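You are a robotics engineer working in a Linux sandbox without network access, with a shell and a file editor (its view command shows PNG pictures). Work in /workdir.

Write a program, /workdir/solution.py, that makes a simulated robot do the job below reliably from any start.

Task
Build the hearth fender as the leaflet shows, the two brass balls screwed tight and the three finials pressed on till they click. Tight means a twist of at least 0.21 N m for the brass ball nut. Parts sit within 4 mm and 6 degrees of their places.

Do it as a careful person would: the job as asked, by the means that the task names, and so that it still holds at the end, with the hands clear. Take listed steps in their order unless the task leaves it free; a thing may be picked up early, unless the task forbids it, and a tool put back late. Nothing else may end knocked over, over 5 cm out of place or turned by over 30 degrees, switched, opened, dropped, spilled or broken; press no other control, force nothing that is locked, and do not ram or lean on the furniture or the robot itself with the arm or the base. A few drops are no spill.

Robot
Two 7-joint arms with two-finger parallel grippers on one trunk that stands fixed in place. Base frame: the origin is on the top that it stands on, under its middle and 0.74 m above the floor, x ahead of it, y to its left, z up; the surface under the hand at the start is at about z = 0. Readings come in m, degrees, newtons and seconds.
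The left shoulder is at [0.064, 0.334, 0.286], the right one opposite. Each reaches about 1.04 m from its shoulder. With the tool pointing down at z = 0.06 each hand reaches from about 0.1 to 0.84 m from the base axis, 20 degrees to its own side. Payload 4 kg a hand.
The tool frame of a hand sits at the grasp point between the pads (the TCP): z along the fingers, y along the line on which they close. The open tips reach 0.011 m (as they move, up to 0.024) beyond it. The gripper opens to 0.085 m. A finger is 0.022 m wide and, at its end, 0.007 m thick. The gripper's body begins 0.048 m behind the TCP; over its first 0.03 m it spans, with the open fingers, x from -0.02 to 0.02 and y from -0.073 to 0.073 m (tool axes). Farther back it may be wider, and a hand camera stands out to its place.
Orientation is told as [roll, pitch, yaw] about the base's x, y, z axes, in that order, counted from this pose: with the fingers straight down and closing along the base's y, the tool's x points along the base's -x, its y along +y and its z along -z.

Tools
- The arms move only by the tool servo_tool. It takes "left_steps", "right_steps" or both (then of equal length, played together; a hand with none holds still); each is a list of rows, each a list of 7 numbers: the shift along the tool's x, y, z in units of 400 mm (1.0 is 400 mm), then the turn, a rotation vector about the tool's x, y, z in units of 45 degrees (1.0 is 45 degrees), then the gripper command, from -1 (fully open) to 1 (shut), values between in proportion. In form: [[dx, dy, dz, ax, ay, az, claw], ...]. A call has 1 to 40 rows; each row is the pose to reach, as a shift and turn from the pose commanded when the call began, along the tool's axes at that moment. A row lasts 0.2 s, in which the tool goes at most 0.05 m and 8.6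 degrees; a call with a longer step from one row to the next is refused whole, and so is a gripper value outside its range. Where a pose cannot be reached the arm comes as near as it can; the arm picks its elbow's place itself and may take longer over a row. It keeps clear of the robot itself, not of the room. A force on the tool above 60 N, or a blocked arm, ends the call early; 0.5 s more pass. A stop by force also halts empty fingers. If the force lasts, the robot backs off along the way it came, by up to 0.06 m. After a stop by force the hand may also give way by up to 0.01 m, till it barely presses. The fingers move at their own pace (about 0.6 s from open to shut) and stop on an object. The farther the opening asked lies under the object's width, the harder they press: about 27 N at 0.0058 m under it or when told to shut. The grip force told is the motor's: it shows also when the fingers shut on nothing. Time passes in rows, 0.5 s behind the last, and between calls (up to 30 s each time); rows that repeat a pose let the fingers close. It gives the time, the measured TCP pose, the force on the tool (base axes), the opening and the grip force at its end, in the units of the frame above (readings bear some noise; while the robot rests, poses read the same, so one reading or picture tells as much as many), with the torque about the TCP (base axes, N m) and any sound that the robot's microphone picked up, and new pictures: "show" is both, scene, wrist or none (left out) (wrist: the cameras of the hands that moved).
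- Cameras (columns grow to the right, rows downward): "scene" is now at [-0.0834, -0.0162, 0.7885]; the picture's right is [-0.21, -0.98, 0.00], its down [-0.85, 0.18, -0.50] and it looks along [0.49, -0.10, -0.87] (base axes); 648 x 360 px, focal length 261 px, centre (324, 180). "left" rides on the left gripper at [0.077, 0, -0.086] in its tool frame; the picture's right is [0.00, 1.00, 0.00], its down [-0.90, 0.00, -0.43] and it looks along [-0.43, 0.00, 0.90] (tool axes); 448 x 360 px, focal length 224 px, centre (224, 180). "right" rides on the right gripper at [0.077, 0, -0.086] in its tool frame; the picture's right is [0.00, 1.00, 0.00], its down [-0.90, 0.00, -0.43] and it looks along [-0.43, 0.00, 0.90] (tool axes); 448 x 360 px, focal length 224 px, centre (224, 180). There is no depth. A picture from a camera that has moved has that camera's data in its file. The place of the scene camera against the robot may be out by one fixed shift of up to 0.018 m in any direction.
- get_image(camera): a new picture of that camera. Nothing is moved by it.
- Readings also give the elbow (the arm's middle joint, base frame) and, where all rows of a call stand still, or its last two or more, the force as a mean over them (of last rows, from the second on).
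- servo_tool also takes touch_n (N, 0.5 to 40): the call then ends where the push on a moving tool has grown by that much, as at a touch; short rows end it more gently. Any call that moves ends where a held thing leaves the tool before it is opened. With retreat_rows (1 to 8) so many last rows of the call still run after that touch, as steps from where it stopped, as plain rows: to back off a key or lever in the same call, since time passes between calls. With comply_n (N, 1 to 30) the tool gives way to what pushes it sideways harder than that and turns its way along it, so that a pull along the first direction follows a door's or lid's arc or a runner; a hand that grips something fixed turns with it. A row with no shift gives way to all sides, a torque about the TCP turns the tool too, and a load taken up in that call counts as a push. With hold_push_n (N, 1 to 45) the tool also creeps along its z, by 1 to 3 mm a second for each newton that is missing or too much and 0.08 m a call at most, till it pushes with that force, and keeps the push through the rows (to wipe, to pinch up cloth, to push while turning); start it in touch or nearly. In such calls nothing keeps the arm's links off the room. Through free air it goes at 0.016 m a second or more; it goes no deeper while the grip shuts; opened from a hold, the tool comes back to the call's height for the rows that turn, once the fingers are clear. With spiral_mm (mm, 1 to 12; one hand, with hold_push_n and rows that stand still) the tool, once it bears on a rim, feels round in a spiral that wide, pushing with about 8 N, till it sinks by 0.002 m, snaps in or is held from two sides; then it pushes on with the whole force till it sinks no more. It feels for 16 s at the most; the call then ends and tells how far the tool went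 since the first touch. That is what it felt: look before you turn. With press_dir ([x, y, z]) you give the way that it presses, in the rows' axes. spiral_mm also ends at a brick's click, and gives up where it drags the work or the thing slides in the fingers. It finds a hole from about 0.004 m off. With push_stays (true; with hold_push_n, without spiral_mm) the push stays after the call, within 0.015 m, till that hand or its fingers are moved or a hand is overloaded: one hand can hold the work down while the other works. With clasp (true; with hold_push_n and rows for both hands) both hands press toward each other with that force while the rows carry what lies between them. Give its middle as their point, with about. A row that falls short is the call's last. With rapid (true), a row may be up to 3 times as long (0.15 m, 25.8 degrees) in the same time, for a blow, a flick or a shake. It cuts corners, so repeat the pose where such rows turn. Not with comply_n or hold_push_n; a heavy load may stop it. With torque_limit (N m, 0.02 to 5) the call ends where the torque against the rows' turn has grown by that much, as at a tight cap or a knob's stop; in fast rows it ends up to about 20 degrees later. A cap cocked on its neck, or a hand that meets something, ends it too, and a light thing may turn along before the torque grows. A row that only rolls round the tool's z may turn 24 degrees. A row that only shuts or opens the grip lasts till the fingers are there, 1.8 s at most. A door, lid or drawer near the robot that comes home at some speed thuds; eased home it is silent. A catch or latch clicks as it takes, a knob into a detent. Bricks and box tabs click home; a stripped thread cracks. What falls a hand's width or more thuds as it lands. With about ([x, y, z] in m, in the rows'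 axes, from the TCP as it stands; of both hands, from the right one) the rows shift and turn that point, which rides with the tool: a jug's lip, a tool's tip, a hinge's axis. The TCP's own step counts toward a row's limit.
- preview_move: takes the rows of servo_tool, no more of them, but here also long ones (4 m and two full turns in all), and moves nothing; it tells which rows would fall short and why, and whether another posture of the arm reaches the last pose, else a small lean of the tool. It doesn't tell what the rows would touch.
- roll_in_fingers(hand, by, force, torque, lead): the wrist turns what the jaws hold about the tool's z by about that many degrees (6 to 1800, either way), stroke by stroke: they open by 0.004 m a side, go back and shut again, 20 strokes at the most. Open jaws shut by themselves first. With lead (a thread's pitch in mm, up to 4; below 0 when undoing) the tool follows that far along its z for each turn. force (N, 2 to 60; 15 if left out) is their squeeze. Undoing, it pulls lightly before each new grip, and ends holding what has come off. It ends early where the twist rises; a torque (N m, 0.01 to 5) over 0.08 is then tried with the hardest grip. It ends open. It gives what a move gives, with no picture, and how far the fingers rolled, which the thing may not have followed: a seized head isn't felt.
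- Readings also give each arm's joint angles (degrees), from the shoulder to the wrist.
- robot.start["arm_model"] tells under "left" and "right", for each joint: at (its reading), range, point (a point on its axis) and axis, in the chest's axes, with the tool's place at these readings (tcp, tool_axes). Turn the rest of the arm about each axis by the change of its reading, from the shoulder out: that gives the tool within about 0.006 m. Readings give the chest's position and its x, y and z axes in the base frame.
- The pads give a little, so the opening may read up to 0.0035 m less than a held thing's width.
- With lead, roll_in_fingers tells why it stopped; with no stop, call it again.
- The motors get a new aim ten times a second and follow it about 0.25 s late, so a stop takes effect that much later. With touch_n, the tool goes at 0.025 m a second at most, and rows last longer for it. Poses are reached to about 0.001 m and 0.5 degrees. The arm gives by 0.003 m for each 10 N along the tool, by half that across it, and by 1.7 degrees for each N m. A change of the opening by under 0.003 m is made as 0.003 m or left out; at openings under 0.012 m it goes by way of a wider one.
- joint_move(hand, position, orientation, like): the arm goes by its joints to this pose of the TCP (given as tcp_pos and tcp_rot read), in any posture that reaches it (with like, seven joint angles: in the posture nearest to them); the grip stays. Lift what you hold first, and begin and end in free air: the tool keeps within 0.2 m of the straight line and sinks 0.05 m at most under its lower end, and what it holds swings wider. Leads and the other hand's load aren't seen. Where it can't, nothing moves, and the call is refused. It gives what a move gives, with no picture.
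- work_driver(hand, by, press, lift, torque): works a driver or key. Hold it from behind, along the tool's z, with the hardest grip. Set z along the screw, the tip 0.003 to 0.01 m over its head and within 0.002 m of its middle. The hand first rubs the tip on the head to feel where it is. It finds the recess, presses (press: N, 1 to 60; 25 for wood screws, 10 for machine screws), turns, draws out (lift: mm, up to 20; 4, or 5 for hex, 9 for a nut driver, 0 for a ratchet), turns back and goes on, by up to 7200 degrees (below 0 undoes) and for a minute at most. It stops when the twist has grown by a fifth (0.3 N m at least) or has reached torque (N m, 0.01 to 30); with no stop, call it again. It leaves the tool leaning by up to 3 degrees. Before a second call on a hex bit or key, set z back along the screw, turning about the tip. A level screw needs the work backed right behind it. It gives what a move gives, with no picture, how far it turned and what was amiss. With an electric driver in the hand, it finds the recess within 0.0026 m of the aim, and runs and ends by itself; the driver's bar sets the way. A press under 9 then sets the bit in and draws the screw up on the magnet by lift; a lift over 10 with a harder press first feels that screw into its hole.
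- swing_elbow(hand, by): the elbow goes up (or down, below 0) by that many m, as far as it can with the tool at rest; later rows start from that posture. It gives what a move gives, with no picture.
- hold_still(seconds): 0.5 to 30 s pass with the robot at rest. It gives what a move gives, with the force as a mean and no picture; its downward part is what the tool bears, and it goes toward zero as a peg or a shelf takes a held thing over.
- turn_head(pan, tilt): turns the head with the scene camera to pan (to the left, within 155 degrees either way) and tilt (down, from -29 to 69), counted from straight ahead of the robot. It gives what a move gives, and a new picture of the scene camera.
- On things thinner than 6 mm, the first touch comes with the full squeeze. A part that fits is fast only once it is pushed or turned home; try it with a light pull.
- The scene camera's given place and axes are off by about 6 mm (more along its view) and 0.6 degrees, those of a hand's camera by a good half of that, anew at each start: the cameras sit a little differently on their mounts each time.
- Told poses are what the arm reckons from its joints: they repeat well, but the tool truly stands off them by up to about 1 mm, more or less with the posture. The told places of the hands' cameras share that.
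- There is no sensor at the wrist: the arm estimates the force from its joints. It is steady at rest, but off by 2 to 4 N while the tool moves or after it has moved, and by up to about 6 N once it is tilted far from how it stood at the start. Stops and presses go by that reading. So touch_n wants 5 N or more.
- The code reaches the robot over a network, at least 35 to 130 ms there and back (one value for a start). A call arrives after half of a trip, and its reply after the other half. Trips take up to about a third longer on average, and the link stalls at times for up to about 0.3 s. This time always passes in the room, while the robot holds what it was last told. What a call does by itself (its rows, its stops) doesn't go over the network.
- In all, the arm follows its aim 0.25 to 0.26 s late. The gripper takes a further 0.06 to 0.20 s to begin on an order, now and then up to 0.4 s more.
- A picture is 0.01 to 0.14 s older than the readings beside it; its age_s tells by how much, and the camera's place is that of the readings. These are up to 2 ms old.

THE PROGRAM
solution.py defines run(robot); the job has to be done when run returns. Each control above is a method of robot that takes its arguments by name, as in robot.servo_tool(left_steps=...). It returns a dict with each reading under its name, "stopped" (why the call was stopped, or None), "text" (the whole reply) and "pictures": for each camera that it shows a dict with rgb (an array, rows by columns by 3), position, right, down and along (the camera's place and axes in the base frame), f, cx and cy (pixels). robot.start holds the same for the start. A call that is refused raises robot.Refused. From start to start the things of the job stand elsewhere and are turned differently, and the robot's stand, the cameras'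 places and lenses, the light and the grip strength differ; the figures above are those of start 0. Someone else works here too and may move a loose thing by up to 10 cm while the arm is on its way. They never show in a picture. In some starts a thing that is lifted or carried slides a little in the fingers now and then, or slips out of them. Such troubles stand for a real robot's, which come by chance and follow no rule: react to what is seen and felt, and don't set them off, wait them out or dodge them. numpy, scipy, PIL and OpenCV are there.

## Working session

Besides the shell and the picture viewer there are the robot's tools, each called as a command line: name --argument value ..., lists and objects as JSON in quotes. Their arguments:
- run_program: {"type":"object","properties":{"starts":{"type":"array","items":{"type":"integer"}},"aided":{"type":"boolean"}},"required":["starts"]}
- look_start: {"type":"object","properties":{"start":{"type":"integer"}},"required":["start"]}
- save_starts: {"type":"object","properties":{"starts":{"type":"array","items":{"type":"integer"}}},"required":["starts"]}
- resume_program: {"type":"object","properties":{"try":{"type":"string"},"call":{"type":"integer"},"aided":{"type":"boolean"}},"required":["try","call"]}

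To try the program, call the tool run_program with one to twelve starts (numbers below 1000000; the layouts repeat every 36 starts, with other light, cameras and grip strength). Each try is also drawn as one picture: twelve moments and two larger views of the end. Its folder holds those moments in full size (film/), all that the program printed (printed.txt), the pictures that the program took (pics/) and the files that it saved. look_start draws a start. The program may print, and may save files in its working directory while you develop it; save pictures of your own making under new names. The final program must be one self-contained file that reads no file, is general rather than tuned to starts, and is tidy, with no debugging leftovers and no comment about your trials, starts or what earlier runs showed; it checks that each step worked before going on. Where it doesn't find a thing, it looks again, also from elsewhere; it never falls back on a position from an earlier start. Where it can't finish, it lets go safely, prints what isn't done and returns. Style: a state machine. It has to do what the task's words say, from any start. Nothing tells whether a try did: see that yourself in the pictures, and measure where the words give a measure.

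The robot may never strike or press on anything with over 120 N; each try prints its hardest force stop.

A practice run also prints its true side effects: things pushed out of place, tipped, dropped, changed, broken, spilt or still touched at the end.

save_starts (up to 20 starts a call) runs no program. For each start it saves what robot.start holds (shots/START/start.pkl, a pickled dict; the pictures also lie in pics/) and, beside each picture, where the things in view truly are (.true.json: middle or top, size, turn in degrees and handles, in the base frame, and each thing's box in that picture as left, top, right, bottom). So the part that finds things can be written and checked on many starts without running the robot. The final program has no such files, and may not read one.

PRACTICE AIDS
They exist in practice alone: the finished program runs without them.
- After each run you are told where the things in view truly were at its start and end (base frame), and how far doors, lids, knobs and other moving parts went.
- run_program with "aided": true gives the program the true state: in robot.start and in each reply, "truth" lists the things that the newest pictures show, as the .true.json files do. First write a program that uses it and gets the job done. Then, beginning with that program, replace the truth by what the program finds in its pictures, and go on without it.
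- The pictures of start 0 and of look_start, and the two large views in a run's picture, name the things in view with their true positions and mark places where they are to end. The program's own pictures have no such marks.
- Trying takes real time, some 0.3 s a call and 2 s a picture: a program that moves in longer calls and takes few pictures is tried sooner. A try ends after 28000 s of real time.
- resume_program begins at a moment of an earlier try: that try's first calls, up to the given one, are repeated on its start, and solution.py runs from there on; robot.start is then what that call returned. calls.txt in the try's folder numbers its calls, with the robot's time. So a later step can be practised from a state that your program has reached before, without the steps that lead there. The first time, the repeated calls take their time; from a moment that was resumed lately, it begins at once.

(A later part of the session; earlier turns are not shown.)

```bash
cd /workdir && cat src/e_arm.py; sed -n 1,260p src/c3_search.py
```

```text
# ----------------------------------------------------------------------------- arms

TOOL_DOWN = np.diag([-1.0, 1.0, -1.0])
CAMERA_MOUNT = pose(np.column_stack([EY, unit((-0.9027, 0, -0.4302)), unit((-0.4302, 0, 0.9027))]),
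                    (0.077, 0, -0.086))
HOVERING = np.radians([0, -6, 0, 58, 0, 110, 0])
LINK_RADIUS, ELBOW_RADIUS = 0.058, 0.068
ROBOT_MARGIN, WIDE, NARROW = 0.02, 0.038, 0.018


class Room:
    """What a moving arm has to keep clear of; the other arm counts as parked unless its posture is given."""

    def __init__(self, arm, things, scene=None, other_posture=None):
        self.things, self.scene = Obstacles([*things, *(scene.bench.walls if scene else ())]), scene
        other = arm.other.body(arm.other.parked if other_posture is None else other_posture)
        self.body = Obstacles([Thing(MAST, np.eye(4)), Thing(HEAD, np.eye(4))] + other)
        self.column = Obstacles(arm.body(arm.q)[:1])

    def clearance(self, centres, radii, own_column=True):
        free = np.minimum(self.things.clearance(centres, radii), (centres[..., 2] - radii).min(1) + 3 * MM)
        for body in (self.body, self.column)[:1 + own_column]:
            free = np.minimum(free, body.clearance(centres, radii, 0.04 + ROBOT_MARGIN) - ROBOT_MARGIN)
        return np.minimum(free, self.scene.clutter.clearance(centres, radii)) if self.scene else free

    def screens(self, eye, point):
        return any(solids.hides(eye, point[None]).any() for solids in (self.things, self.body, self.column))

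    def around(self, spheres, poses):
        return self.clearance(carry(np.array(poses), spheres[:, :3]), spheres[:, 3])


class Arm:
    """One arm: its readings, its plans in joint space and its moves."""

    def __init__(self, link, side):
        self.link, self.side, self.other = link, side, None
        start = link.reply
        self.chain = Chain(start["arm_model"][side],
                           pose(np.array(start["chest axes"]).T, start["chest position"]))
        upright = np.radians([[0, -20, swing, 60, 0, 60, 0] for swing in (-12, 12)])
        self.parked = upright[np.abs(self.chain.forward(upright)[0][:, 1, 3]).argmin()]     # leaning inward
        self.camera = Camera()
        self.opening = FULL_GAP
        self.load = None            # the thing in the fingers, with its pose in the tool frame

    def reading(self, name):
        return np.array(self.link.reply[f"{self.side}_{name}"], float)

    @property
    def tool(self):
        turned = Rotation.from_euler("xyz", self.reading("tcp_rot"), degrees=True).as_matrix()
        return pose(turned @ TOOL_DOWN, self.reading("tcp_pos"))

    @property
    def q(self):
        return np.radians(self.reading("joint angles"))

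    @property
    def gap(self):
        return float(np.clip(self.reading("finger_gap"), 0, FULL_GAP))

    @property
    def held(self):
        return Thing(self.load.shape, self.tool @ self.load.pose)

    def body(self, q):
        """Column, upper arm, forearm and hand in a posture."""
        tools, points, _ = self.chain.forward(q[None])
        shoulder, elbow, wrist = points[0, [1, 3, 5]] / MM
        links = [strut(self.chain.shoulder / MM * (1, 1, 0), self.chain.shoulder / MM + 50 * EZ, 50)]
        links += [strut(a - 45 * unit(b - a), b + 45 * unit(b - a), LINK_RADIUS / MM)
                  for a, b in ((shoulder, elbow), (elbow, wrist))]
        return ([Thing(Shape("link", None, [link]), np.eye(4)) for link in links]
                + [Thing(hand_shape(round(FULL_GAP / MM)), tools[0])])

    def in_own_picture(self):
        solids = hand_shape(round(self.gap / MM)).solids
        return self.body(self.q)[:3] + [Thing(Shape("fingers", None, solids[:2] + solids[6:]), self.tool)]

    # ---- planning

    def link_clearance(self, q, room):
        """The free room around upper arm and forearm, and between upper arm and hand."""
        tools, points, _ = self.chain.forward(q)
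        shoulder, elbow, wrist = (points[:, j, None] for j in (1, 3, 5))
        shares = np.linspace(0, 1, 7)[:, None]
        upper, fore = shoulder + shares * (elbow - shoulder), elbow + shares * (wrist - elbow)
        radii = np.where(np.arange(11) == 4, ELBOW_RADIUS, LINK_RADIUS)
        free = room.clearance(np.hstack([upper[:, 2:], fore[:, 1:]]), radii, own_column=False)
        hand = carry(tools, [(0, 0, -0.2), (0.05, 0, -0.15), (0.05, 0, -0.09), (0, 0, -0.06)])
        folded = np.linalg.norm(hand[:, :, None] - upper[:, None], axis=-1).min((1, 2)) - 0.125
        return np.minimum(free, folded)

    def postures_along(self, poses, room):
        """Postures at the first pose from which the arm follows all of them, the best first; and its cost."""
        first = self.chain.postures(poses[0])
        q = first = first[first[:, 5] > 0]
        cost = np.zeros(len(q))
        for target in poses:
            if not len(q):
                break
            moved, reached = self.chain.follow(q, target, 3)
            slack, free = np.degrees(self.chain.slack(moved)), self.link_clearance(moved, room)
            good = reached & (slack > 4) & (free > 0.012) & (np.abs(moved - q).max(1) < 0.6)
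            strain = np.maximum(0, 1 - slack / 20) + np.maximum(0, 1 - free / 0.04)
            first, q, cost = first[good], moved[good], np.maximum(cost, strain)[good]
        if not len(q):
            return q, np.inf
        elbow = self.chain.forward(q)[1][:, 3] - self.chain.shoulder
        cost = cost + 2.5 * (0.42 - elbow[:, 2]) + 0.25 * np.abs(first[:, [2, 4]]).sum(1)
        cost = cost + 0.1 * np.abs(first - self.q).max(1)
        return first[np.argsort(cost)], cost.min()

    def spheres(self):
        """The hand and its load, each as spheres in the tool frame."""
        groups = [hand_shape(round(self.gap / MM)).spheres]
        if self.load:
            load = self.load.shape.spheres
            groups.append(np.column_stack([carry(self.load.pose, load[:, :3]), load[:, 3]]))
        return groups

    def route(self, goal, room, margin):
        """Postures on the way to the goal, with free straight moves in joint space between them."""
        groups = self.spheres()
        margins = np.array([NARROW, margin, max(margin, 0.028)][:1 + len(groups)])

        def clearance(q):
            poses = self.chain.forward(q)[0]
            return np.column_stack([self.link_clearance(q, room), *(room.around(group, poses) for group in groups)])

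        nodes = [self.q, goal, HOVERING, (self.q + goal) / 2]
        for q in (nodes[0], nodes[1], nodes[3]):
            tool = self.chain.forward(q[None])[0][0]
            inward = unit((self.chain.shoulder - tool[:3, 3]) * (1, 1, 0))
            for rise, pull in ((0.07, 0), (0.15, 0), (0.26, 0), (0.08, 0.08), (0.2, 0.15), (0.12, -0.12)):
                raised, reached = self.chain.follow(q[None], shift(*(rise * EZ + pull * inward)) @ tool, 7)
                if reached[0] and self.chain.slack(raised)[0] > 0.03:
                    nodes.append(raised[0])
        for swing in (-0.7, 0.7):
            nodes += [np.array([swing, *HOVERING[1:6], roll]) for roll in (self.q[6], goal[6])]
        nodes = np.array(nodes)
        tools, free = self.chain.forward(nodes)[0], clearance(nodes)

        def is_free(a, b):
            span = np.abs(nodes[b] - nodes[a]).max()
            length = max(span * 0.35, np.linalg.norm(tools[b, :3, 3] - tools[a, :3, 3]))
            shares = np.linspace(0, 1, int(length / 0.02) + 3)[1:-1, None]
            widening = 5 * margins * length
            need = np.minimum(free[a] + widening * shares, free[b] + widening * (1 - shares))
            need, way = np.minimum(need - MM, margins), nodes[a] + shares * (nodes[b] - nodes[a])
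            return all((clearance(way[k::3]) >= need[k::3]).all() for k in range(min(3, len(way))))

        usable = [k for k in range(1, len(nodes)) if k == 1 or (free[k] > margins).all()]
        effort = np.abs(nodes[:, None] - nodes).max(-1) + 0.3
        queue, done = [(0.0, 0.0, (0,))], set()
        while queue:
            _, spent, way = heapq.heappop(queue)
            last = way[-1]
            if last in done or (len(way) > 1 and not is_free(way[-2], last)):
                continue
            if last == 1:
                return nodes[list(way[1:])]
            done.add(last)
            for k in usable:
                total = spent + effort[last, k]
                heapq.heappush(queue, (total + (k != 1) * effort[k, 1], total, way + (k,)))
        return None

    # ---- moving

    def travel(self, postures, room):
        """Go to one of these postures, in short legs where it is narrow. Tells whether there was a way."""
        for goal, (margin, leg) in itertools.product(postures[:8], ((WIDE, 75), (NARROW, 22))):
            way = self.route(goal, room, margin)
            if way is not None and all(self.jump(q, leg) for q in way):
                return True
        return False

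    def jump(self, goal, leg, halvings=5):
        """Move by the joints, at most so many degrees at a time, so that the robot takes the straight way."""
        span = np.degrees(np.abs(goal - self.q))
        if span.max() < 0.3:
            return True
        if span[:6].max() < leg:
            tool = self.chain.forward(goal[None])[0][0]
            angles = Rotation.from_matrix(tool[:3, :3] @ TOOL_DOWN).as_euler("xyz", degrees=True)
            with contextlib.suppress(self.link.refused):
                reply = self.link.call("joint_move", hand=self.side, position=tool[:3, 3].tolist(),
                                       orientation=angles.tolist(), like=np.degrees(goal).tolist())
                if reply["stopped"]:
                    raise Setback(f"the {self.side} arm was stopped on its way: {reply['stopped']}")
                return apart(self.tool, tool)[0] < 0.01
        return (halvings > 0 and span.max() > 10
                and self.jump((self.q + goal) / 2, leg, halvings - 1) and self.jump(goal, leg, halvings - 1))

    def rows(self, poses):
        here, claw = inverse(self.tool), float(np.clip(1 - 2 * self.opening / FULL_GAP, -1, 1))
        steps = [here @ target for target in poses]
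        return {self.side + "_steps": [[*(s[:3, 3] / 0.4).tolist(), *(rotvec(s[:3, :3]) / (np.pi / 4)).tolist(), claw]
                                       for s in steps]}

    def play(self, poses, **options):
        return self.link.call("servo_tool", **self.rows(poses), **options)

    def glide(self, target, step=0.02, rest=0, **options):
        """Move the tool on a straight line and stay there for some rows. Tells whether nothing stopped it."""
        poses = line(self.tool, target, step) + [target] * rest
        return not any(self.play(poses[k:k + 40], **options)["stopped"] for k in range(0, len(poses), 40))

    def press(self, force, rows=5, **options):
        """Push straight down with a force."""
        self.play([self.tool] * rows, hold_push_n=force, press_dir=(-self.tool[2, :3]).tolist(), **options)

    def can_glide(self, *targets):
        """Whether the robot itself finds these poses in reach, one after the other."""
        reply = self.link.ask("preview_move", **self.rows(targets))
        return "fall short" not in reply["text"]

    def set_fingers(self, opening):
        self.opening = float(np.clip(opening, 0, FULL_GAP))
        if abs(self.gap - self.opening) > 2 * MM:
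            self.play([self.tool] * 2)


class Link:
    """The robot's controls, with the newest readings and what was heard."""

    def __init__(self, robot):
        self.robot, self.refused, self.reply = robot, robot.Refused, robot.start
        self.sounds = ""

    def ask(self, control, **arguments):
        return getattr(self.robot, control)(**arguments)

    def call(self, control, **arguments):
        self.reply = self.ask(control, **arguments)
        self.sounds += " ".join(row for row in self.reply["text"].splitlines() if row.startswith("heard"))
        return self.reply
# ----------------------------------------------------------------------------- searching the bench

CELL = 3 * MM
SURE = 0.55         # the score from which a part counts as found
LEVELS = np.array([4, 12, 22, 34, 43, 56, 76, 100, 128, 160, 190]) * MM


def plan_view(picture, image, corner, size, height, cell=CELL):
    """An image of the picture as it falls on a grid at this height; rows go with y, columns with x."""
    plane = np.column_stack([cell * EX, cell * EY, np.append(corner, height) - picture.eye])
    lens = np.array([[picture.focal, 0, picture.centre[0]], [0, picture.focal, picture.centre[1]], [0, 0, 1]])
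    return cv2.warpPerspective(image, lens @ picture.pose[:3, :3].T @ plane, tuple(map(int, size)),
                               flags=cv2.INTER_LINEAR | cv2.WARP_INVERSE_MAP)


def steepness(picture):
    """For each pixel the sine of its ray's dip; zero where the robot is in the way."""
    rows, columns = picture.clear.shape
    uv = np.stack(np.meshgrid(np.arange(columns), np.arange(rows)), -1)
    return np.float32((-unit(picture.rays(uv))[..., 2]).clip(0, None) * picture.clear)


class Bench:
    """The bench top: a rectangle under the robot that is warmer in hue than the floor and the walls."""
    LENGTH, WIDTH, STEP = 2.075, 0.82, 0.008

    def __init__(self, pictures):
        places, slopes = (np.vstack(rows) for rows in zip(*map(self.edges, pictures)))
        across = max((heading(degrees) for degrees in np.arange(0, 180, 0.4)),
                     key=lambda way: self.borders(places, slopes, way, self.WIDTH)[0])
        self.axes = np.array([np.cross(across, EZ), across])
        sides = self.borders(places, slopes, across, self.WIDTH)[1]
        inside = np.abs(places @ across[:2] - sides.mean()) < self.WIDTH / 2
        ends = self.borders(places[inside], slopes[inside], self.axes[0], self.LENGTH)[1]
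        self.low, self.high = np.column_stack([ends, sides])
        frame = aimed(EZ, self.axes[0])
        bounds = np.column_stack([self.low + 0.02, self.high - 0.02]) / MM
        self.top = Thing(Shape("bench", "bench", [box(*bounds, (-20, 0))]), frame)
        wall = Shape("wall with window", None, [box((-1600, 1600), (45, 400), (-700, 1600)),
                                                box((200 - self.LENGTH / 2 / MM, self.LENGTH / 2 / MM - 200),
                                                    (-8, 400), (90, 1600))])
        self.walls = [Thing(wall, frame @ shift(ends.mean(), side) @ turn(EZ, 180 * (side < 0)))
                      for side in sides if abs(side) > 0.2]

    def edges(self, picture):
        """Places at the bench's height where the hue changes, and toward where it gets warmer."""
        corner, size = np.array([-0.5, -1.8]), (300, 450)
        logs = np.log(cv2.GaussianBlur(np.float32(picture.rgb), (0, 0), 1) + 4)
        warmth, seen = (plan_view(picture, image, corner, size, 0, self.STEP)
                        for image in (logs[..., 0] - logs[..., 2], np.float32(steepness(picture) > 0.38)))
        slopes = np.dstack(np.gradient(cv2.GaussianBlur(warmth, (0, 0), 1))[::-1])
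        strength = np.linalg.norm(slopes, axis=-1)
        rows, columns = np.nonzero((grown(seen, -4) > 0.99) & (strength > 0.008))
        return corner + self.STEP * np.column_stack([columns, rows]), (slopes / (strength[..., None] + 0.03))[rows, columns]

    def borders(self, places, slopes, way, span):
        """The best pair of edges across a way, span apart and on both sides of the robot; first its score."""
        count = int(2.2 / self.STEP)
        bins = np.round(places @ way[:2] / self.STEP).astype(int).clip(-count, count) + count
        weights = slopes @ way[:2] * (unit(slopes) @ way[:2]) ** 6
        profile = ndimage.gaussian_filter1d(np.bincount(bins, weights, 2 * count + 1), 1)
        low, high = np.arange(-count, 0)[:, None], np.arange(1, count + 1)
        scores = np.sqrt(profile[low + count].clip(2, None)) + np.sqrt((-profile[high + count]).clip(2, None))
        scores -= ((high - low) * self.STEP / span - 1) ** 2 / 0.025 ** 2
        row, column = np.unravel_index(scores.argmax(), scores.shape)
        return scores.max(), self.STEP * np.array([low[row, 0], high[column]])

    def contains(self, points, margin=0.0):
        places = points @ self.axes.T
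        return ((places > self.low + margin) & (places < self.high - margin)).all(-1)

    def keep_wall_behind(self, leaflet):
        """Till a leaflet shows where the wall is, one is taken to be on each side that is not the robot's."""
        self.walls = [min(self.walls, key=lambda wall: abs(carry(inverse(wall.pose), leaflet.middle)[1]))]


def rested(shape, rotation, rise=0.0):
    """The pose in which a shape, turned so, touches the bench with its middle over the origin."""
    at = rotation @ shift(*-shape.middle)
    return shift(z=rise - carry(at, shape.vertices)[:, 2].min()) @ at


def rests(shape):
    """The poses in which a shape stays on the bench."""
    tilts = {RING: (90, 0), NUT: (0, 70), FINIAL: (89, 0), POST: (0, 87.3), TWISTED: (0, 90), KNUCKLED: (95.2, 0)}
    return [rested(shape, turn(EY, tilt)) for tilt in tilts.get(shape, [0])]


def nearest_rest(thing):
    """The resting pose that is nearest to a thing's own, and how far its farthest corner is from there."""
    shape, axis, options = thing.shape, thing.pose[:3, 2], []
    for rest in rests(shape):
        tilt = angle(rest[:3, 2], EZ if axis[2] >= 0 or shape not in (RING, BRASS) else -EZ)
        at = (shift(*thing.middle[:2], carry(rest, shape.middle)[2])
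              @ turn(np.cross(EZ, axis) + 1e-9 * EX, tilt - angle(axis, EZ)) @ shift(*-thing.middle) @ thing.pose)
        options.append((at, np.linalg.norm(carry(at - thing.pose, shape.vertices), axis=1).max()))
    return min(options, key=lambda option: option[1])


def odd_rests(shape):
    """Poses of a shape that lies on other things, or has fallen."""
    long_ = shape in BARS + RAILS
    lying = turn(EY, 0 if shape in RAILS else 90)
    poses = [rested(shape, turn(EY, tilt) @ lying, rise * MM)
             for tilt in ((0, 14, -14, 30, -30) if long_ else (0, 25, -25)) for rise in (0, 12, 26, 42)]
    return poses + [rested(shape, turn(EX, roll)) for roll in (90, 180) if shape in RAILS]


def scattered(points, count):
    """So many of the points, spread evenly."""
    chosen, gaps = [], np.full(len(points), np.inf)
    for _ in range(min(count, len(points))):
        chosen.append(gaps.argmax())
        gaps = np.minimum(gaps, np.linalg.norm(points - points[chosen[-1]], axis=1))
    return points[chosen]


def stencil(shape, rest):
    """Points of the search levels that lie in a resting shape, and points close around it."""
    if shape is LEAFLET:
        shape = Shape("foot", None, [box((-210, 210), (0, 193), (0, 8))])
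    corners = carry(rest, shape.vertices)
    low, high = corners.min(0), corners.max(0)
    step = max(1.5 * MM, np.sqrt(np.prod((high - low)[:2])) / 50)
    levels = LEVELS[(LEVELS > low[2]) & (LEVELS < high[2])]
    levels = levels if len(levels) else LEVELS[[np.abs(LEVELS - (low[2] + high[2]) / 2).argmin()]]
    grid = np.stack(np.meshgrid(*(np.arange(a - 0.012, b + 0.012, step) for a, b in zip(low[:2], high[:2])), levels), -1)
    grid = grid.reshape(-1, 3)
    depth = shape.distance(carry(inverse(rest), grid))
    return scattered(grid[depth < depth.min().clip(-3 * MM, None) + 1.8 * MM], 150), scattered(grid[np.abs(depth - 6 * MM) < 3 * MM], 150)


class Field:
    """How much each place over a part of the bench has a tone that no known thing accounts for."""

    def __init__(self, tone, pictures, known, bench, low, high):
        self.corner = np.asarray(low[:2]) - 0.15
        size = ((np.asarray(high[:2]) + 0.15 - self.corner) / CELL).astype(int)
        sums = np.zeros((len(LEVELS), size[1], size[0], 2), np.float32)
        for picture in pictures:
            weight = ramp(steepness(picture), 0.35, 1) ** 2 / np.float32(picture.eye[2]) * picture.over_bench
            weight *= 1 - picture.silhouette([t for t in known if t.shape.tone == tone], 2)
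            image = np.dstack([picture.tones[tone] * weight, weight])
            for level, height in enumerate(LEVELS[LEVELS < picture.eye[2] - 0.05]):
                sums[level] += plan_view(picture, image, self.corner, size, height)
        self.values = (sums[..., 0] + 0.08) / (sums[..., 1] + 0.3)
        places = self.corner + CELL * np.stack(np.meshgrid(*map(np.arange, size)), -1)
        self.wanted = ((places > low[:2]) & (places < high[:2])).all(-1)
        self.wanted &= bench.contains(np.dstack([places, 0 * places[..., :1]]))

    def means(self, points, cells, yaws):
        """For each cell and yaw the tone's mean over the points, turned by that yaw and put on that cell."""
        field = self.values
        turned = np.round(points @ spins(EZ, yaws).transpose(0, 2, 1) / CELL).astype(np.int32)
        levels = np.abs(points[:, 2:] - LEVELS).argmin(1)
        offsets = (levels * field.shape[1] + turned[..., 1]) * field.shape[2] + turned[..., 0]
        return np.stack([field.take(cells[:, None] + row, mode="clip").mean(1) for row in offsets], 1)

    def proposals(self, shape, rest, count):
        """The likeliest poses of a resting shape, each with its score."""
        inside, outside = stencil(shape, rest)
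        anchor = inside[np.linalg.norm(inside - inside.mean(0), axis=1).argmin()]
        inside, outside = inside - anchor * (1, 1, 0), outside - anchor * (1, 1, 0)
        radius = np.linalg.norm(inside[:, :2], axis=1).max()
        notch = min(2.5 * CELL / radius, 0.5)
        likely = (self.values[np.abs(LEVELS - anchor[2]).argmin()] > 0.4) & self.wanted
        likely &= ndimage.distance_transform_cdt(likely) * CELL < radius + 0.01
        likely[::2, ::2] = likely[1::2, 1::2] = False
        cells, yaws, width = np.flatnonzero(likely), np.arange(0, 2 * np.pi, notch), likely.shape[1]

        def scores(points, cells, yaws):
            return (self.means(inside[:points], cells, yaws)
                    - self.means(outside[:points], cells, yaws))

        cells = cells[np.argsort(-scores(14, cells, yaws).max(1))[:1500]]
        table, found = scores(60, cells, yaws), []
        around = (np.arange(-3, 4)[:, None] * width + np.arange(-3, 4)).ravel()
        while len(found) < count and table.size and table.max() > 0.12:
            row, column = np.unravel_index(table.argmax(), table.shape)
            near, fine = cells[row] + around, yaws[column] + np.linspace(-notch, notch, 5)
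            close = scores(150, near, fine)
            k, j = np.unravel_index(close.argmax(), close.shape)
            place = self.corner + CELL * np.array([near[k] % width, near[k] // width])
            found.append((close.max(), shift(*place) @ turn(EZ, np.degrees(fine[j])) @ shift(*-anchor[:2]) @ rest))
            gaps = np.hypot(cells % width - cells[row] % width, cells // width - cells[row] // width) * CELL
            table[gaps < max(0.012, 0.35 * radius)] = 0
        return found


def best_views(thing, pictures, count):
    """The pictures that show the most of a thing from nearest."""
    corners = carry(thing.pose, thing.shape.vertices)
    worth = [p.shows(p.project(corners)).mean() ** 2 / np.linalg.norm(thing.middle - p.eye) for p in pictures]
    return [pictures[k] for k in np.argsort(worth)[::-1][:count] if worth[k] > 0.15]


def overlaps(thing, others):
    """Whether a good part of a thing would lie in another one."""
    core = carry(thing.pose, filling(thing.shape))
    return any(np.mean(o.shape.distance(carry(inverse(o.pose), core)) < MM) > 0.25 for o in others
               if np.linalg.norm(o.middle - thing.middle) < 0.3)


@functools.cache
def filling(shape):
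    spheres = shape.spheres[shape.spheres[:, 3] > 0]
    points = (spheres[:, None, :3] + 0.7 * spheres[:, None, 3:] * np.vstack([np.eye(3), -np.eye(3)])).reshape(-1, 3)
    return scattered(points[shape.distance(points) < 0], 40)


def judge(thing, pictures, known):
    """How well the pictures bear a thing out, from 0 to 1."""
    outline, seen = agreement(thing, pictures, known)
    filled, spilt = likeness(thing, pictures, known)
    return outline * min(1, 0.6 + seen / 2) * ramp(filled - 2 * spilt, -0.4, 0.8)


def lookalikes(thing):
    """The thing's pose, and the one turned end for end where that is easily taken for it."""
    axis = thing.pose[:3, 2]
    if thing.shape is RING or abs(axis[2]) > 0.7 and thing.shape is not LEAFLET:
        return [thing.pose]
    pivot = EZ - axis[2] * axis * (thing.shape in BARS and abs(axis[2]) > 0.12)
    return [thing.pose, shift(*thing.middle) @ turn(pivot, 180) @ shift(*-thing.middle) @ thing.pose]


def gap(thing, others):
    """The free room around a thing."""
    spheres = thing.shape.spheres
    return Obstacles(others).clearance(carry(thing.pose[None], spheres[:, :3]), spheres[:, 3])[0]


def examine(thing, views, known, slop=7 * MM):
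    """Fit and score a thing. A part is taken to rest on the bench unless another pose is clearly better."""
    shape, others, ways = thing.shape, [t for t in known if t is not thing], []

    def fitted(start, play):
        fit = Thing(shape, start)
        adjust([fit], views, play, slop, others)
        fit.score = judge(fit, views, others)
        return fit

    for start in lookalikes(thing) if views else ():
        rest, distance = nearest_rest(Thing(shape, start))
        fits = [fitted(rest, ON_BENCH)] if distance < 12 * MM or shape not in PARTS else []
        if shape in PARTS and (not fits or 0.1 < fits[0].score < 0.93 or distance > MM):
            fits.append(fitted(start, ANY_WAY))
            fits[-1].score -= 0.03 if gap(fits[-1], others) < 6 * MM else 0.15
            rest, distance = nearest_rest(fits[-1])
            if distance < 8 * MM:
                fits.append(fitted(rest, ON_BENCH))
        ways.append(max(fits, key=lambda fit: fit.score))
    ways = [way for way in ways if way.score >= max(w.score for w in ways) - 0.15 * (shape in BARS)]
    best = max(ways, key=lambda way: gain(way, views, others)) if len(ways) > 1 else next(iter(ways), None)
    thing.score, thing.pose = (best.score, best.pose) if best else (0, thing.pose)
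    if shape in BARS and thing.score > SURE / 2:
        evidence = kind_evidence(thing, views, others)
        thing.score -= 0.3 * ramp(max(evidence.values()) - evidence[shape], 0, 0.03)
    return thing.score
```

```bash
cd /workdir && sed -n 260,370p src/c3_search.py; cat dev/brief.py; grep -n "==\|!!\|height\|PRINT\|heard\|move \|sits" runs/016_start53/log.txt | awk '/channel/{f=1} f' | grep -v "== \(choose\|approach\|grip\|lift\|bring\|align\|verify\|release\)" | cut -c1-170 | head -40
```

```text
def discover(shape, count, field, pictures, known, doubt):
    """Up to so many things of this shape that are not yet known, the surest first."""
    tried, found = [], []

    def accept(score):
        for thing in sorted(tried, key=lambda t: -t.score):
            if thing.score > score and len(found) < count and not overlaps(thing, known + found):
                found.append(thing)

    for poses in (rests, odd_rests)[:1 + (shape in PARTS)]:
        if len(found) < count:
            proposals = [(contrast - doubt(Thing(shape, at)), Thing(shape, at))
                         for rest in poses(shape) for contrast, at in field.proposals(shape, rest, 2 * count + 6)]
            things = (thing for _, thing in sorted(proposals, key=lambda p: -p[0]) if not overlaps(thing, known + found))
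            for thing in itertools.islice(things, 3 * count + 8):
                examine(thing, best_views(thing, pictures, 5), known + found)
                thing.score -= doubt(thing)
                tried.append(thing)
                accept(0.88)
                if len(found) == count:
                    break
            accept(0.72)
    accept(SURE if shape in PARTS else SURE / 2)
    return found


def kind_evidence(bar, pictures, others):
    """For each kind of bar, how much better than a twisted one it explains the pictures of this bar."""
    sums = {shape: sum(pixel_sums(Thing(shape, bar.pose), p, others) for p in pictures) for shape in BARS}
    filled, inner, spilt, band = sums[TWISTED] + (0, 10, 0, 10)
    limit = 0.55 * filled / inner + 0.45 * spilt / band
    return {shape: (s[0] - sums[TWISTED][0] - limit * (s[1] - sums[TWISTED][1])) / inner for shape, s in sums.items()}


def kind_of(thing, pictures, others):
    """The thing's shape, unless it is a bar that is clearly of another kind."""
    evidence = kind_evidence(thing, pictures, others) if thing.shape in BARS else {thing.shape: 0}
    return max(evidence, key=lambda shape: evidence[shape] + 0.02 * (shape is thing.shape))


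def side_views(rack, pictures):
    """The best of the pictures in which the bars in the block stand apart."""
    row = Thing(RACK, shift(z=0.09) @ rack.pose)
    pictures = [p for p in pictures if abs(unit(p.eye - row.middle) @ rack.pose[:3, 1]) > 0.25]
    return [p for p in best_views(row, pictures, 4) if p.shows(p.project(row.middle))]


def bars_in_rack(rack, missing, views, known):
    """The missing bars that stand in the holes of the block."""
    bars = [Thing(TWISTED, rack.pose @ shift(x * MM, 0, RACK_FLOOR)) for x in RACK_PLACES]
    evidence, found = {}, []
    for bar in bars:
        others = [t for t in known + bars if t not in (rack, bar)]
        adjust([bar], views, IN_HOLE, 4 * MM, others + [rack], bar.pose)
        bar.score = np.subtract(*likeness(bar, views, others))
        evidence[bar] = kind_evidence(bar, views, others)
    bars = sorted((bar for bar in bars if bar.score > 0.27), key=lambda bar: -bar.score)
    for shape, least in ((KNUCKLED, 0.04), (POST, 0.0), (TWISTED, 0.0)):
        likely = [bar for bar in bars if bar not in found and evidence[bar][shape] >= least]
        for bar in sorted(likely, key=lambda bar: -evidence[bar][shape])[:missing[shape]]:
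            bar.shape = shape
            found.append(bar)
    return found


class Clutter:
    """Points of whatever stands on the bench that no known thing accounts for."""
    HEIGHTS = np.append(np.arange(5, 60, 6), np.arange(68, 170, 14)) * MM

    def __init__(self, pictures=(), known=()):
        corner, size = np.array([-0.2, -1.0]), (470, 640)
        sums = np.zeros((len(self.HEIGHTS), size[1], size[0], 2), np.float32)
        for picture in pictures:
            weight = ramp(steepness(picture), 0.45, 0.6) * picture.over_bench * (1 - picture.silhouette(known, 2))
            bare = np.float32(picture.tones["bench"] > 0.5)
            image = np.dstack([(1 - bare) * weight, grown(bare, -1) * weight])
            for level, height in enumerate(self.HEIGHTS[self.HEIGHTS < picture.eye[2] - 0.04]):
                sums[level] += plan_view(picture, image, corner, size, height)
        taken = (sums[..., 0] > 1.4) & (sums[..., 1] < 0.4 + 0.12 * sums[..., 0])
        labels, count = ndimage.label(taken)
        standing = np.isin(np.arange(count + 1), labels[0]) & (np.bincount(labels.ravel()) > 12)
        level, row, column = np.nonzero(taken & standing[labels])
        self.keep(np.column_stack([corner + CELL * np.column_stack([column, row]), self.HEIGHTS[level]]))
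        self.leave_out(known)

    def keep(self, points):
        self.points, self.tree = points, cKDTree(points)

    def leave_out(self, things):
        stays = np.ones(len(self.points), bool)
        for thing in things:
            near = np.flatnonzero(np.linalg.norm(self.points - thing.middle, axis=1) < 0.3)
            stays[near] &= thing.shape.distance(carry(inverse(thing.pose), self.points[near])) > 4 * MM
        self.keep(self.points[stays])

    def carve(self, pictures):
        """Drop the points through which two of the pictures show the bench."""
        bare = sum(lookup(grown(np.float32(p.tones["bench"] > 0.5) * p.over_bench * p.clear, -1), p.project(self.points))
                   for p in pictures)
        self.keep(self.points[bare < 1.5])

    def clearance(self, centres, radii, most=0.04):
        """For each stack of spheres the free room around it, up to most."""
        radii = np.broadcast_to(radii, centres.shape[:2])
        low, gaps = centres[..., 2] - radii < self.HEIGHTS[-1] + most, np.full(radii.shape, most)
        gaps[low] = self.tree.query(centres[low], distance_upper_bound=most + radii.max())[0] - radii[low]
        return gaps.min(1).clip(None, most)
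import sys,glob,re
for r in sys.argv[1:]:
  for d in sorted(glob.glob('/workdir/runs/%s*'%r)):
    out=[]; n=0
    for l in open(d+'/log.txt'):
        m=re.match(r'  #(\d+)',l)
        if m: n=m[1]
        m=re.match(r'  move (\w+) (\w+).* (left|right) to (slot \d+|\[)',l)
        if m: out.append('|%s:%s%s>%s'%(n,(m[1] if m[2] in('bar','rail') else m[2])[:5],m[3][0].upper(),m[4].replace('slot ','').replace('[','aside')))
        m=re.match(r'  height (\S+)',l)
        if m: out.append('h%.0f'%float(m[1]))
        if l.startswith('!! SETBACK'): out.append('!!'+l[11:].strip().replace('the ','').replace('stopped ','')[:70]+'!!')
        if l.startswith('== survey'): out.append('SURVEY')
        if l.startswith('== put_aside'): out.append('aside')
        if l.startswith('  sits') and 'False' in l: out.append('notsit')
        if l.startswith('Traceback'): out.append('CRASH')
    print(d.split('/')[-1],' '.join(out))
396:  move channel rail [0.136, 0.004, 0.006] z[-0.0, 0.0, 1.0] 0.82 left to [0.55, 0.45, 0.0] cost 4.4 grip [-0.035, -0.0, 0.027] lean 15 open 0.05
411:!! SETBACK the left arm was stopped on its way: stopped (left hand): the held thing left the tool; the commanded pose is now the measured one
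412:PRINT Setback: the left arm was stopped on its way: stopped (left hand): the held thing left the tool; the commanded pose is now the measured one
413:== recover cpu 98 real 1077
416:== look_again cpu 98 real 1081
442:  move channel rail [0.148, -0.009, 0.006] z[-0.0, 0.0, 1.0] 0.81 left to slot 5 cost 2.3 grip [0.03, 0.0, 0.025] lean 0 open 0.05
468:== insert cpu 104 real 1155
522:  height 45.5
523:== withdraw cpu 104 real 1305
536:== insert cpu 105 real 1322
589:  height 70.7
590:== withdraw cpu 105 real 1450
592:!! SETBACK the channel rail does not go in
593:PRINT Setback: the channel rail does not go in
594:== recover cpu 105 real 1452
595:== put_aside cpu 105 real 1452
602:== set_down cpu 105 real 1464
615:== look_again cpu 106 real 1485
641:  move channel rail [0.548, 0.448, 0.006] z[-0.0, -0.0, 1.0] 0.79 left to slot 5 cost 2.2 grip [-0.03, 0.0, 0.025] lean 0 open 0.05
668:== insert cpu 109 real 1559
721:!! SETBACK the channel rail has slipped out
722:PRINT Setback: the channel rail has slipped out
723:== recover cpu 110 real 1744
726:== look_again cpu 110 real 1759
751:== survey cpu 115 real 1786
803:== survey cpu 139 real 1902
853:== survey cpu 165 real 2018
908:== survey cpu 194 real 2168
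959:== survey cpu 220 real 2278
978:PRINT Not done: channel rail (step 4), forged ring (step 5), forged ring (step 5), forged ring (step 5), forged ring (step 5), brass rail (step 6), brass ball nut (st
```

```bash
cd /workdir && python3 dev/brief.py 016_start53 016_start68 | cut -c1-900; sed -n 442,535p runs/016_start53/log.txt | sed 's/stopped (left hand): //; s/servo l //' | cut -c1-150 | head -60; ls runs/016_start53/ov | tail -22 | tr '\n' ' '
```

```text
016_start53 SURVEY |82:postL>0 h0 notsit |120:postL>1 h0 |149:knuckL>2 h3 |181:twistL>3 h-0 notsit |220:twistL>4 !!twisted bar is not where it was!! |238:twistL>4 h0 |270:channL>aside !!left arm was on its way: (left hand): held thing left tool; commanded !! |289:channL>5 h46 h71 !!channel rail does not go in!! aside |444:channL>5 !!channel rail has slipped out!! SURVEY SURVEY SURVEY SURVEY SURVEY
016_start68 SURVEY |65:postL>0 h0 |98:postL>1 h0 |131:knuckL>aside |157:knuckR>2 h-0 |188:twistL>3 h-0 |220:twistL>4 h-0 |253:channR>5 !!right arm was on its way: (right hand): held thing left tool; commande!! |274:channL>5 !!channel rail has slipped out!! SURVEY SURVEY SURVEY SURVEY SURVEY
  move channel rail [0.148, -0.009, 0.006] z[-0.0, 0.0, 1.0] 0.81 left to slot 5 cost 2.3 grip [0.03, 0.0, 0.025] lean 0 open 0.05
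== approach cpu 104 real 1111
  #290 t643 [0.1311, 0.01, 0.2484] [-0.1, -18.6, -60.0] F [-0.4, -2.0, -0.6] g 0.05  
  #291 joint l t648 [0.1398, -0.0222, 0.3297] [-9.0, -1.7, 19.9] F [-1.3, -1.5, -1.7] g 0.05  
  #292 joint l t652 [0.1528, -0.0386, 0.0954] [0.1, -0.1, 100.2] F [-0.4, -0.3, 2.8] g 0.05  
  #293 t653 [0.1537, -0.0383, 0.0953] [0.1, -0.1, 100.7] F [-1.9, 1.6, 2.6] g 0.05  
  #295 pic left
  pre channel rail [0.149, -0.008, 0.006] z[0.0, -0.0, 1.0] 0.81 support 0.8 like [1.0, 0.04] moved [-0.8, 2.0, -0.3] [-0.0, 0.1, -0.3]  
== grip cpu 104 real 1126
  #296 t654 [0.1548, -0.0377, 0.07] [-0.4, -0.1, 100.2] F [0.2, -0.8, 1.8] g 0.05  
  #297 t657 [0.1548, -0.0376, 0.0255] [0.1, 0.3, 100.2] F [-1.5, 1.8, 2.4] g 0.05 {'touch_n': 10} 
  #298 t658 [0.1546, -0.0377, 0.0256] [0.2, 0.4, 100.2] F [-0.9, 0.9, 2.4] g 0.026  
== lift cpu 104 real 1132
  #299 t662 [0.1544, -0.0374, 0.0805] [0.1, 0.3, 99.7] F [-0.5, -1.6, -6.0] g 0.026 {'touch_n': 18} 
== bring cpu 104 real 1137
  #300 joint l t665 [0.2583, 0.0993, 0.3491] [0.3, -0.1, 83.7] F [-0.5, -3.2, -5.5] g 0.026  
  #301 joint l t666 [0.3096, 0.0382, 0.2691] [-0.2, 0.0, 83.2] F [-1.9, 0.0, -4.7] g 0.026  
  #302 t667 [0.3105, 0.0384, 0.2682] [-0.2, 0.0, 83.2] F [-1.1, -0.6, -4.5] g 0.026  
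  put lean 0 cost 0.4
== align cpu 104 real 1147
  #305 t669 [0.3607, 0.0394, 0.2675] [0.2, 0.1, 83.5] F [-0.5, -0.1, -2.9] g 0.026  
  #306 pic left
  load mid [-0.2, -1.6, 0.1] rot [0.4, -0.1, 0.1] 
  #307 t670 [0.3085, 0.0382, 0.2688] [0.6, 0.0, 83.4] F [-0.1, 0.0, -4.7] g 0.026  
  #308 pic left
  fender True 0.0 [0.0, 0.0, 0.0] [0.0, 0.0, 0.0] 
== insert cpu 104 real 1155
  #309 t671 [0.3085, 0.0381, 0.2693] [0.1, 0.1, 83.4] F [0.2, -1.6, -4.3] g 0.026  
  #310 t674 [0.3085, 0.039, 0.2422] [0.4, 0.3, 83.4] F [-0.6, -2.1, -2.4] g 0.026 {'touch_n': 8} 
  #311 t675 [0.3088, 0.0385, 0.2394] [0.2, 0.0, 83.4] F [-0.8, -2.9, -3.3] g 0.026 {'touch_n': 8} 
  #312 t677 [0.3096, 0.0381, 0.2153] [0.2, 0.0, 83.5] F [-0.1, 0.2, -0.5] g 0.026 {'touch_n': 8} stopped in row 11 (left hand): TOUCH
  #313 t679 [0.3101, 0.0377, 0.2152] [-0.3, 0.0, 83.5] F [1.3, -1.1, 8.9] g 0.026 {'hold_push_n': 14} 
  #314 t681 [0.309, 0.0386, 0.2388] [0.2, 0.1, 83.5] F [-0.7, 0.3, -5.6] g 0.026 {'touch_n': 15} 
  #315 t682 [0.3092, 0.0398, 0.238] [0.8, 0.4, 83.5] F [-0.4, -0.4, -6.9] g 0.026  
  #316 t683 [0.3086, 0.0393, 0.2386] [0.4, 0.0, 83.5] F [0.0, -1.4, -5.9] g 0.026 {'touch_n': 8} 
  #317 t683 [0.3086, 0.0394, 0.24] [0.4, 0.0, 83.5] F [-0.4, -1.4, -7.2] g 0.026 {'touch_n': 8} 
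  #318 t686 [0.3091, 0.0393, 0.2152] [0.4, 0.0, 83.5] F [0.8, -1.2, -2.6] g 0.026 {'touch_n': 8} stopped in row 10 (left hand): TOUCH
  #319 t688 [0.3101, 0.0386, 0.2153] [-0.1, 0.0, 83.5] F [-1.0, 1.0, 9.6] g 0.026 {'hold_push_n': 14} 
  #320 t690 [0.3091, 0.0388, 0.2395] [0.4, 0.0, 83.5] F [-1.0, -1.9, -7.2] g 0.026 {'touch_n': 15} 
  #321 t690 [0.3093, 0.0379, 0.2388] [0.4, 0.2, 83.0] F [-1.4, -0.4, -6.9] g 0.026  
  #322 t691 [0.3077, 0.0375, 0.2389] [0.1, 0.1, 83.5] F [-0.8, 1.3, -5.0] g 0.026 {'touch_n': 8} 
  #323 t692 [0.309, 0.0377, 0.2407] [0.1, 0.1, 83.5] F [-2.1, -0.7, -4.0] g 0.026 {'touch_n': 8} 
  #324 t695 [0.3084, 0.0377, 0.2155] [0.4, 0.1, 83.5] F [-1.1, -2.8, -0.1] g 0.026 {'touch_n': 8} stopped in row 11 (left hand): TOUCH
  #325 t697 [0.3095, 0.0372, 0.2152] [0.0, 0.1, 83.5] F [0.4, 0.0, 9.5] g 0.026 {'hold_push_n': 14} 
  #326 t699 [0.3083, 0.0375, 0.2394] [0.5, 0.3, 83.5] F [-0.6, -2.0, -7.0] g 0.026 {'touch_n': 15} 
  #327 t699 [0.3089, 0.0408, 0.24] [0.4, 0.3, 83.5] F [0.6, -4.0, -5.9] g 0.026  
  #328 t700 [0.3088, 0.0407, 0.2398] [0.5, 0.2, 83.5] F [0.6, -3.9, -5.9] g 0.026 {'touch_n': 8} 
  #329 t701 [0.3091, 0.0398, 0.2404] [0.4, -0.3, 83.0] F [-2.2, -0.6, -6.0] g 0.026 {'touch_n': 8} 
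  #330 t704 [0.309, 0.0405, 0.2155] [0.4, -0.1, 83.5] F [0.5, -0.4, -3.4] g 0.026 {'touch_n': 8} stopped in row 11 (left hand): TOUCH
  #331 t705 [0.3107, 0.0398, 0.2154] [-0.1, -0.1, 83.5] F [-0.7, -0.4, 10.0] g 0.026 {'hold_push_n': 14} 
  #332 t707 [0.3091, 0.0406, 0.239] [0.4, 0.0, 83.5] F [-0.8, -0.9, -5.6] g 0.026 {'touch_n': 15} 
  #333 t708 [0.3088, 0.0366, 0.239] [0.4, 0.0, 83.5] F [1.2, 1.7, -4.7] g 0.026  
  #334 t709 [0.3087, 0.0365, 0.2388] [0.4, 0.2, 83.0] F [-1.0, 1.0, -5.0] g 0.026 {'touch_n': 8} 
  #335 t710 [0.3085, 0.0362, 0.2404] [0.1, 0.1, 83.6] F [-0.9, -1.5, -3.7] g 0.026 {'touch_n': 8} 
  #336 t713 [0.3084, 0.0364, 0.2154] [0.0, -0.1, 83.4] F [-0.2, 0.1, -2.2] g 0.026 {'touch_n': 8} stopped in row 11 (left hand): TOUCH
  #337 t714 [0.309, 0.0356, 0.2155] [0.0, -0.1, 83.4] F [-1.3, -0.1, 9.6] g 0.026 {'hold_push_n': 14} 
  #338 t716 [0.308, 0.0365, 0.2388] [0.4, 0.3, 83.4] F [0.5, -2.1, -5.8] g 0.026 {'touch_n': 15} 
  #339 t717 [0.3077, 0.0389, 0.2391] [0.4, 0.3, 83.4] F [0.1, -2.1, -6.2] g 0.026  
  #340 t718 [0.3075, 0.0387, 0.2386] [0.0, -0.1, 83.4] F [-0.4, -1.6, -4.6] g 0.026 {'touch_n': 8} 
  #341 t719 [0.3076, 0.0387, 0.2401] [0.5, 0.3, 83.5] F [0.6, 0.4, -6.3] g 0.026 {'touch_n': 8} 
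0187_pre.jpg 0199_load.jpg 0201_fender.jpg 0204_fender.jpg 0214_sits.jpg 0220_sits.jpg 0225_pre.jpg 0243_pre.jpg 0255_load.jpg 0257_fender.jpg 0260_fender.jpg 0270_sits.jpg 0275_pre.jpg 0295_pre.jpg 0306_load.jpg 0308_fender.jpg 0368_load.jpg 0370_fender.jpg 0429_load.jpg 0449_pre.jpg 0462_load.jpg 0464_fender.jpg 
```

```bash
cd /workdir && cat > /tmp/w/ims.py <<'EOF'
import sys,cv2,numpy as np,glob
cols=int(sys.argv[1]); sc=float(sys.argv[2]); ims=[]
for a in sys.argv[3:]:
    r,ns=a.split(':')
    for n in ns.split(','):
        for f in sorted(glob.glob('/workdir/runs/%s/ov/%04d_*'%(r,int(n)))):
            im=cv2.resize(cv2.imread(f),None,fx=sc,fy=sc,interpolation=cv2.INTER_AREA); cv2.putText(im,r[-4:]+' '+f.split('/')[-1][:-4],(4,14),0,0.5,(255,255,0),1); ims.append(im)
while len(ims)%cols: ims.append(0*ims[0])
cv2.imwrite('/tmp/a.png',np.vstack([np.hstack(ims[k:k+cols]) for k in range(0,len(ims),cols)]))
EOF
python3 /tmp/w/ims.py 3 0.72 016_start53:306,308,368,370,462,464
```

```text
(no output)
```

View /tmp/a.png

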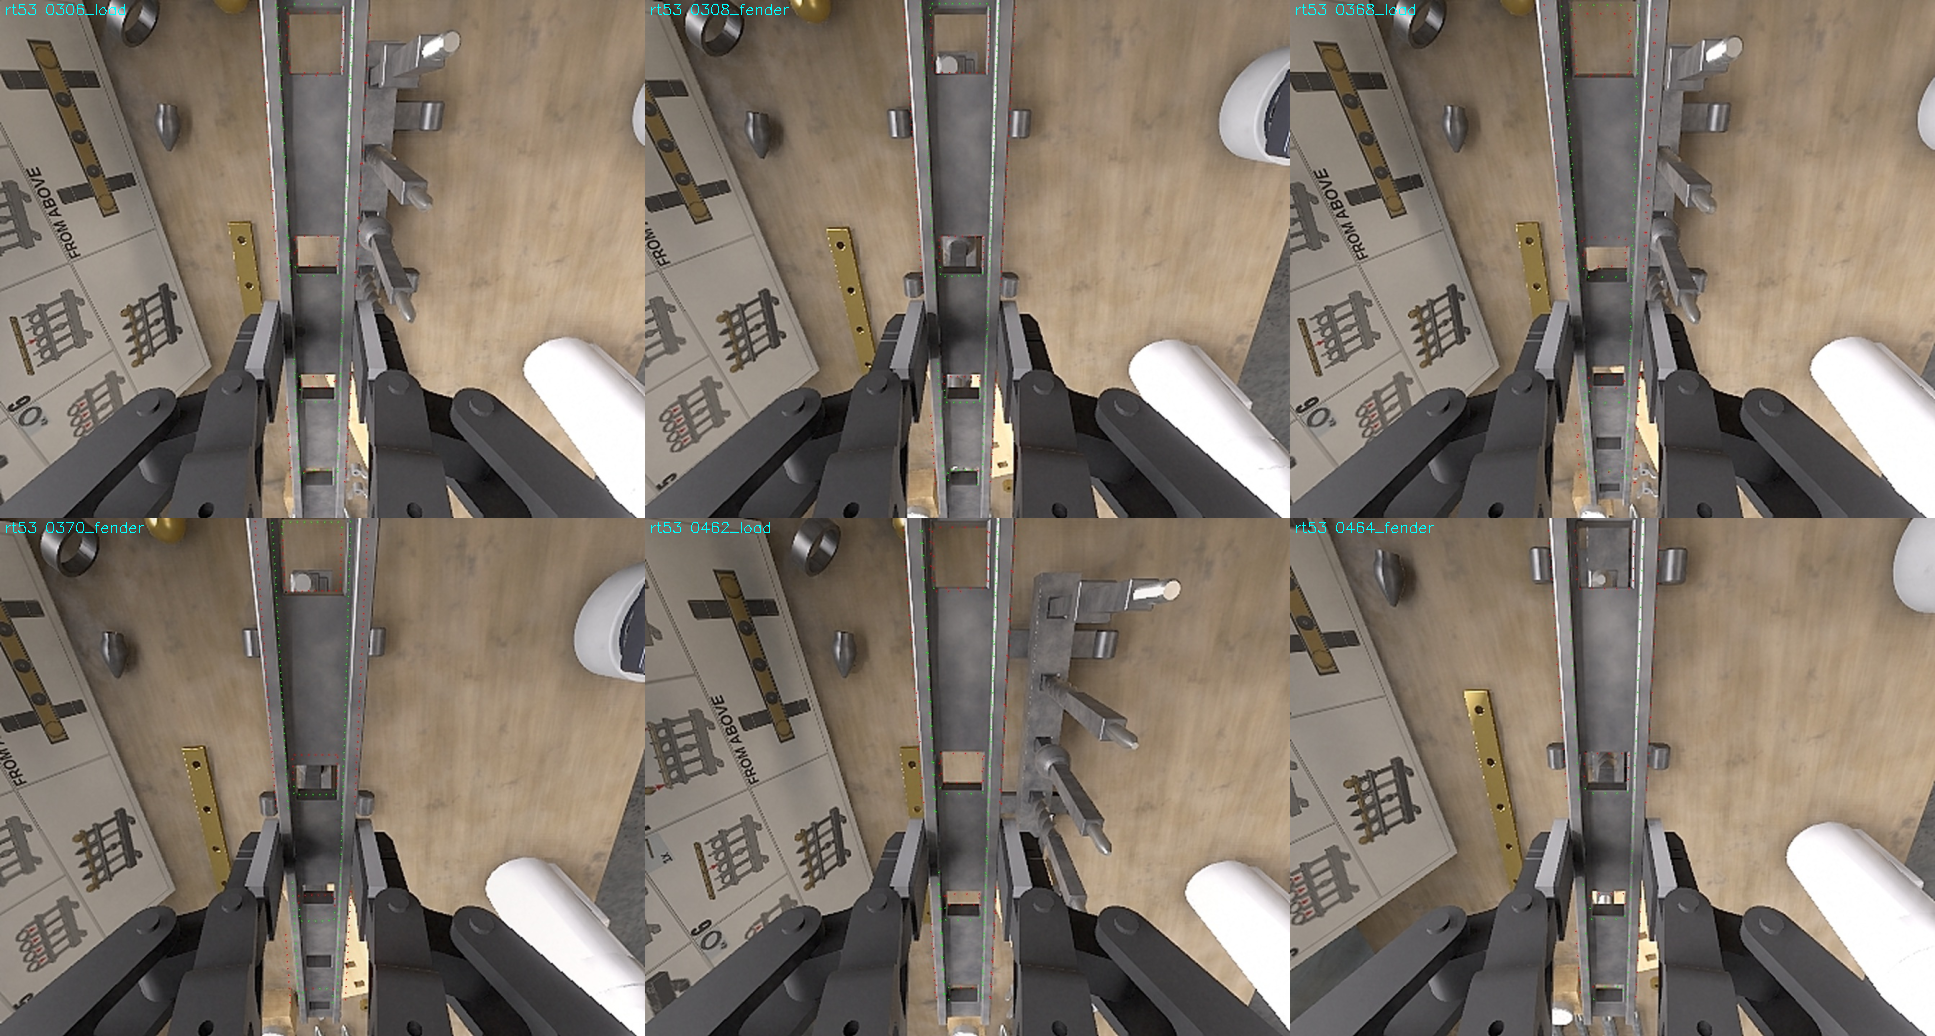

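```bash
cd /workdir && cat /tmp/w/pv.py dev/cases.py; ls runs/016_start53/snap*; grep "fender \(True\|False\)" runs/016_start53/log.txt; python3 /tmp/w/pv.py 016_start53 289 2 306 308
```

```text
import sys; sys.path[:0]=['/workdir/dev']
from recs import *
run=sys.argv[1]; k=int(sys.argv[2]); cols=int(sys.argv[3]); ns=[int(x) for x in sys.argv[4:]]
R=Run(run,upto=max(ns)).calibrated()
snaps=[int(s[-8:-4]) for s in R.snaps]; i=max(j for j,s in enumerate(snaps) if s<=k); s=R.snap(i)
things=[Thing(SH[a],p) for a,p,_ in s['things']]
ims=[]
for n in ns:
    im=overlay(R.pic(n),things,sc=1.25); cv2.putText(im,str(n),(5,20),0,0.7,(255,255,0),2); ims.append(im)
mont(ims,cols,1,gamma=1,rot=False)
import os; os.environ['OPENBLAS_NUM_THREADS']='1'
import sys; sys.path[:0]=['/workdir/dev']
from recs import *
cv2.setNumThreads(1)
def read(run):
    f=open(rundir(run)+'/cases.pkl','rb')
    while True:
        try: yield pickle.load(f)
        except Exception: return
def cases(run,kinds):
    R=Run(run+'/' if False else run); R.bench; last=None
    for k,(e,c) in R.snap()['cams'].items(): R.cams[k].error=e; R.cams[k].bench_colour=lambda c=c:c
    for c in read(run):
        if c['kind']=='before lift': last=c
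        if c['kind'] not in kinds: continue
        c['pick']=last; c['R']=R; c['run']=run
        c['T']=[Thing(SH[n],p) for n,p in c['things']]
        yield c
def true_load(c):
    sh=SH[c['load'][0]]; h=Thing(sh,c['tool']@c['load'][1]); x=[x for x in c['truth'] or () if sh.name in x['name']]
    if not x: return None
    x=min(x,key=lambda x:np.linalg.norm(h.middle-x['centre']))
    return x if np.linalg.norm(h.middle-x['centre'])<0.06 else None
runs/016_start53/snap_0083.pkl
runs/016_start53/snap_0120.pkl
runs/016_start53/snap_0149.pkl
runs/016_start53/snap_0181.pkl
runs/016_start53/snap_0220.pkl
runs/016_start53/snap_0238.pkl
runs/016_start53/snap_0270.pkl
runs/016_start53/snap_0289.pkl
runs/016_start53/snap_0444.pkl
runs/016_start53/snap_0525.pkl
runs/016_start53/snap_0560.pkl
runs/016_start53/snap_0593.pkl
runs/016_start53/snap_0631.pkl
runs/016_start53/snap_0665.pkl
  fender True 0.71 [2.6, -2.2, 0.0] [0.0, 0.0, -0.0] 
  fender True 0.65 [0.0, -0.6, 0.0] [0.0, 0.0, -0.1] 
  fender True 0.81 [-1.4, -1.7, 0.0] [0.0, 0.0, 0.2] 
  fender True 0.72 [0.2, -0.6, 0.0] [0.0, 0.0, 0.0] 
  fender True 0.67 [-1.0, 1.6, 0.0] [0.0, 0.0, -0.2] 
  fender True 0.69 [-0.9, 0.2, 0.0] [0.0, 0.0, 0.0] 
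  fender True 0.74 [2.4, -0.8, 0.0] [0.0, 0.0, 0.0] 
  fender True 0.7 [0.6, -0.3, 0.0] [0.0, 0.0, 0.1] 
  fender True 0.72 [-1.5, 0.7, 0.0] [0.0, 0.0, 0.1] 
  fender True 0.67 [-0.9, 0.9, 0.0] [0.0, 0.0, 0.0] 
  fender True 0.0 [0.0, 0.0, 0.0] [0.0, 0.0, 0.0] 
  fender True 0.0 [0.0, 0.0, 0.0] [0.0, 0.0, 0.0] 
  fender True 0.0 [0.0, 0.0, 0.0] [0.0, 0.0, 0.0] 
```

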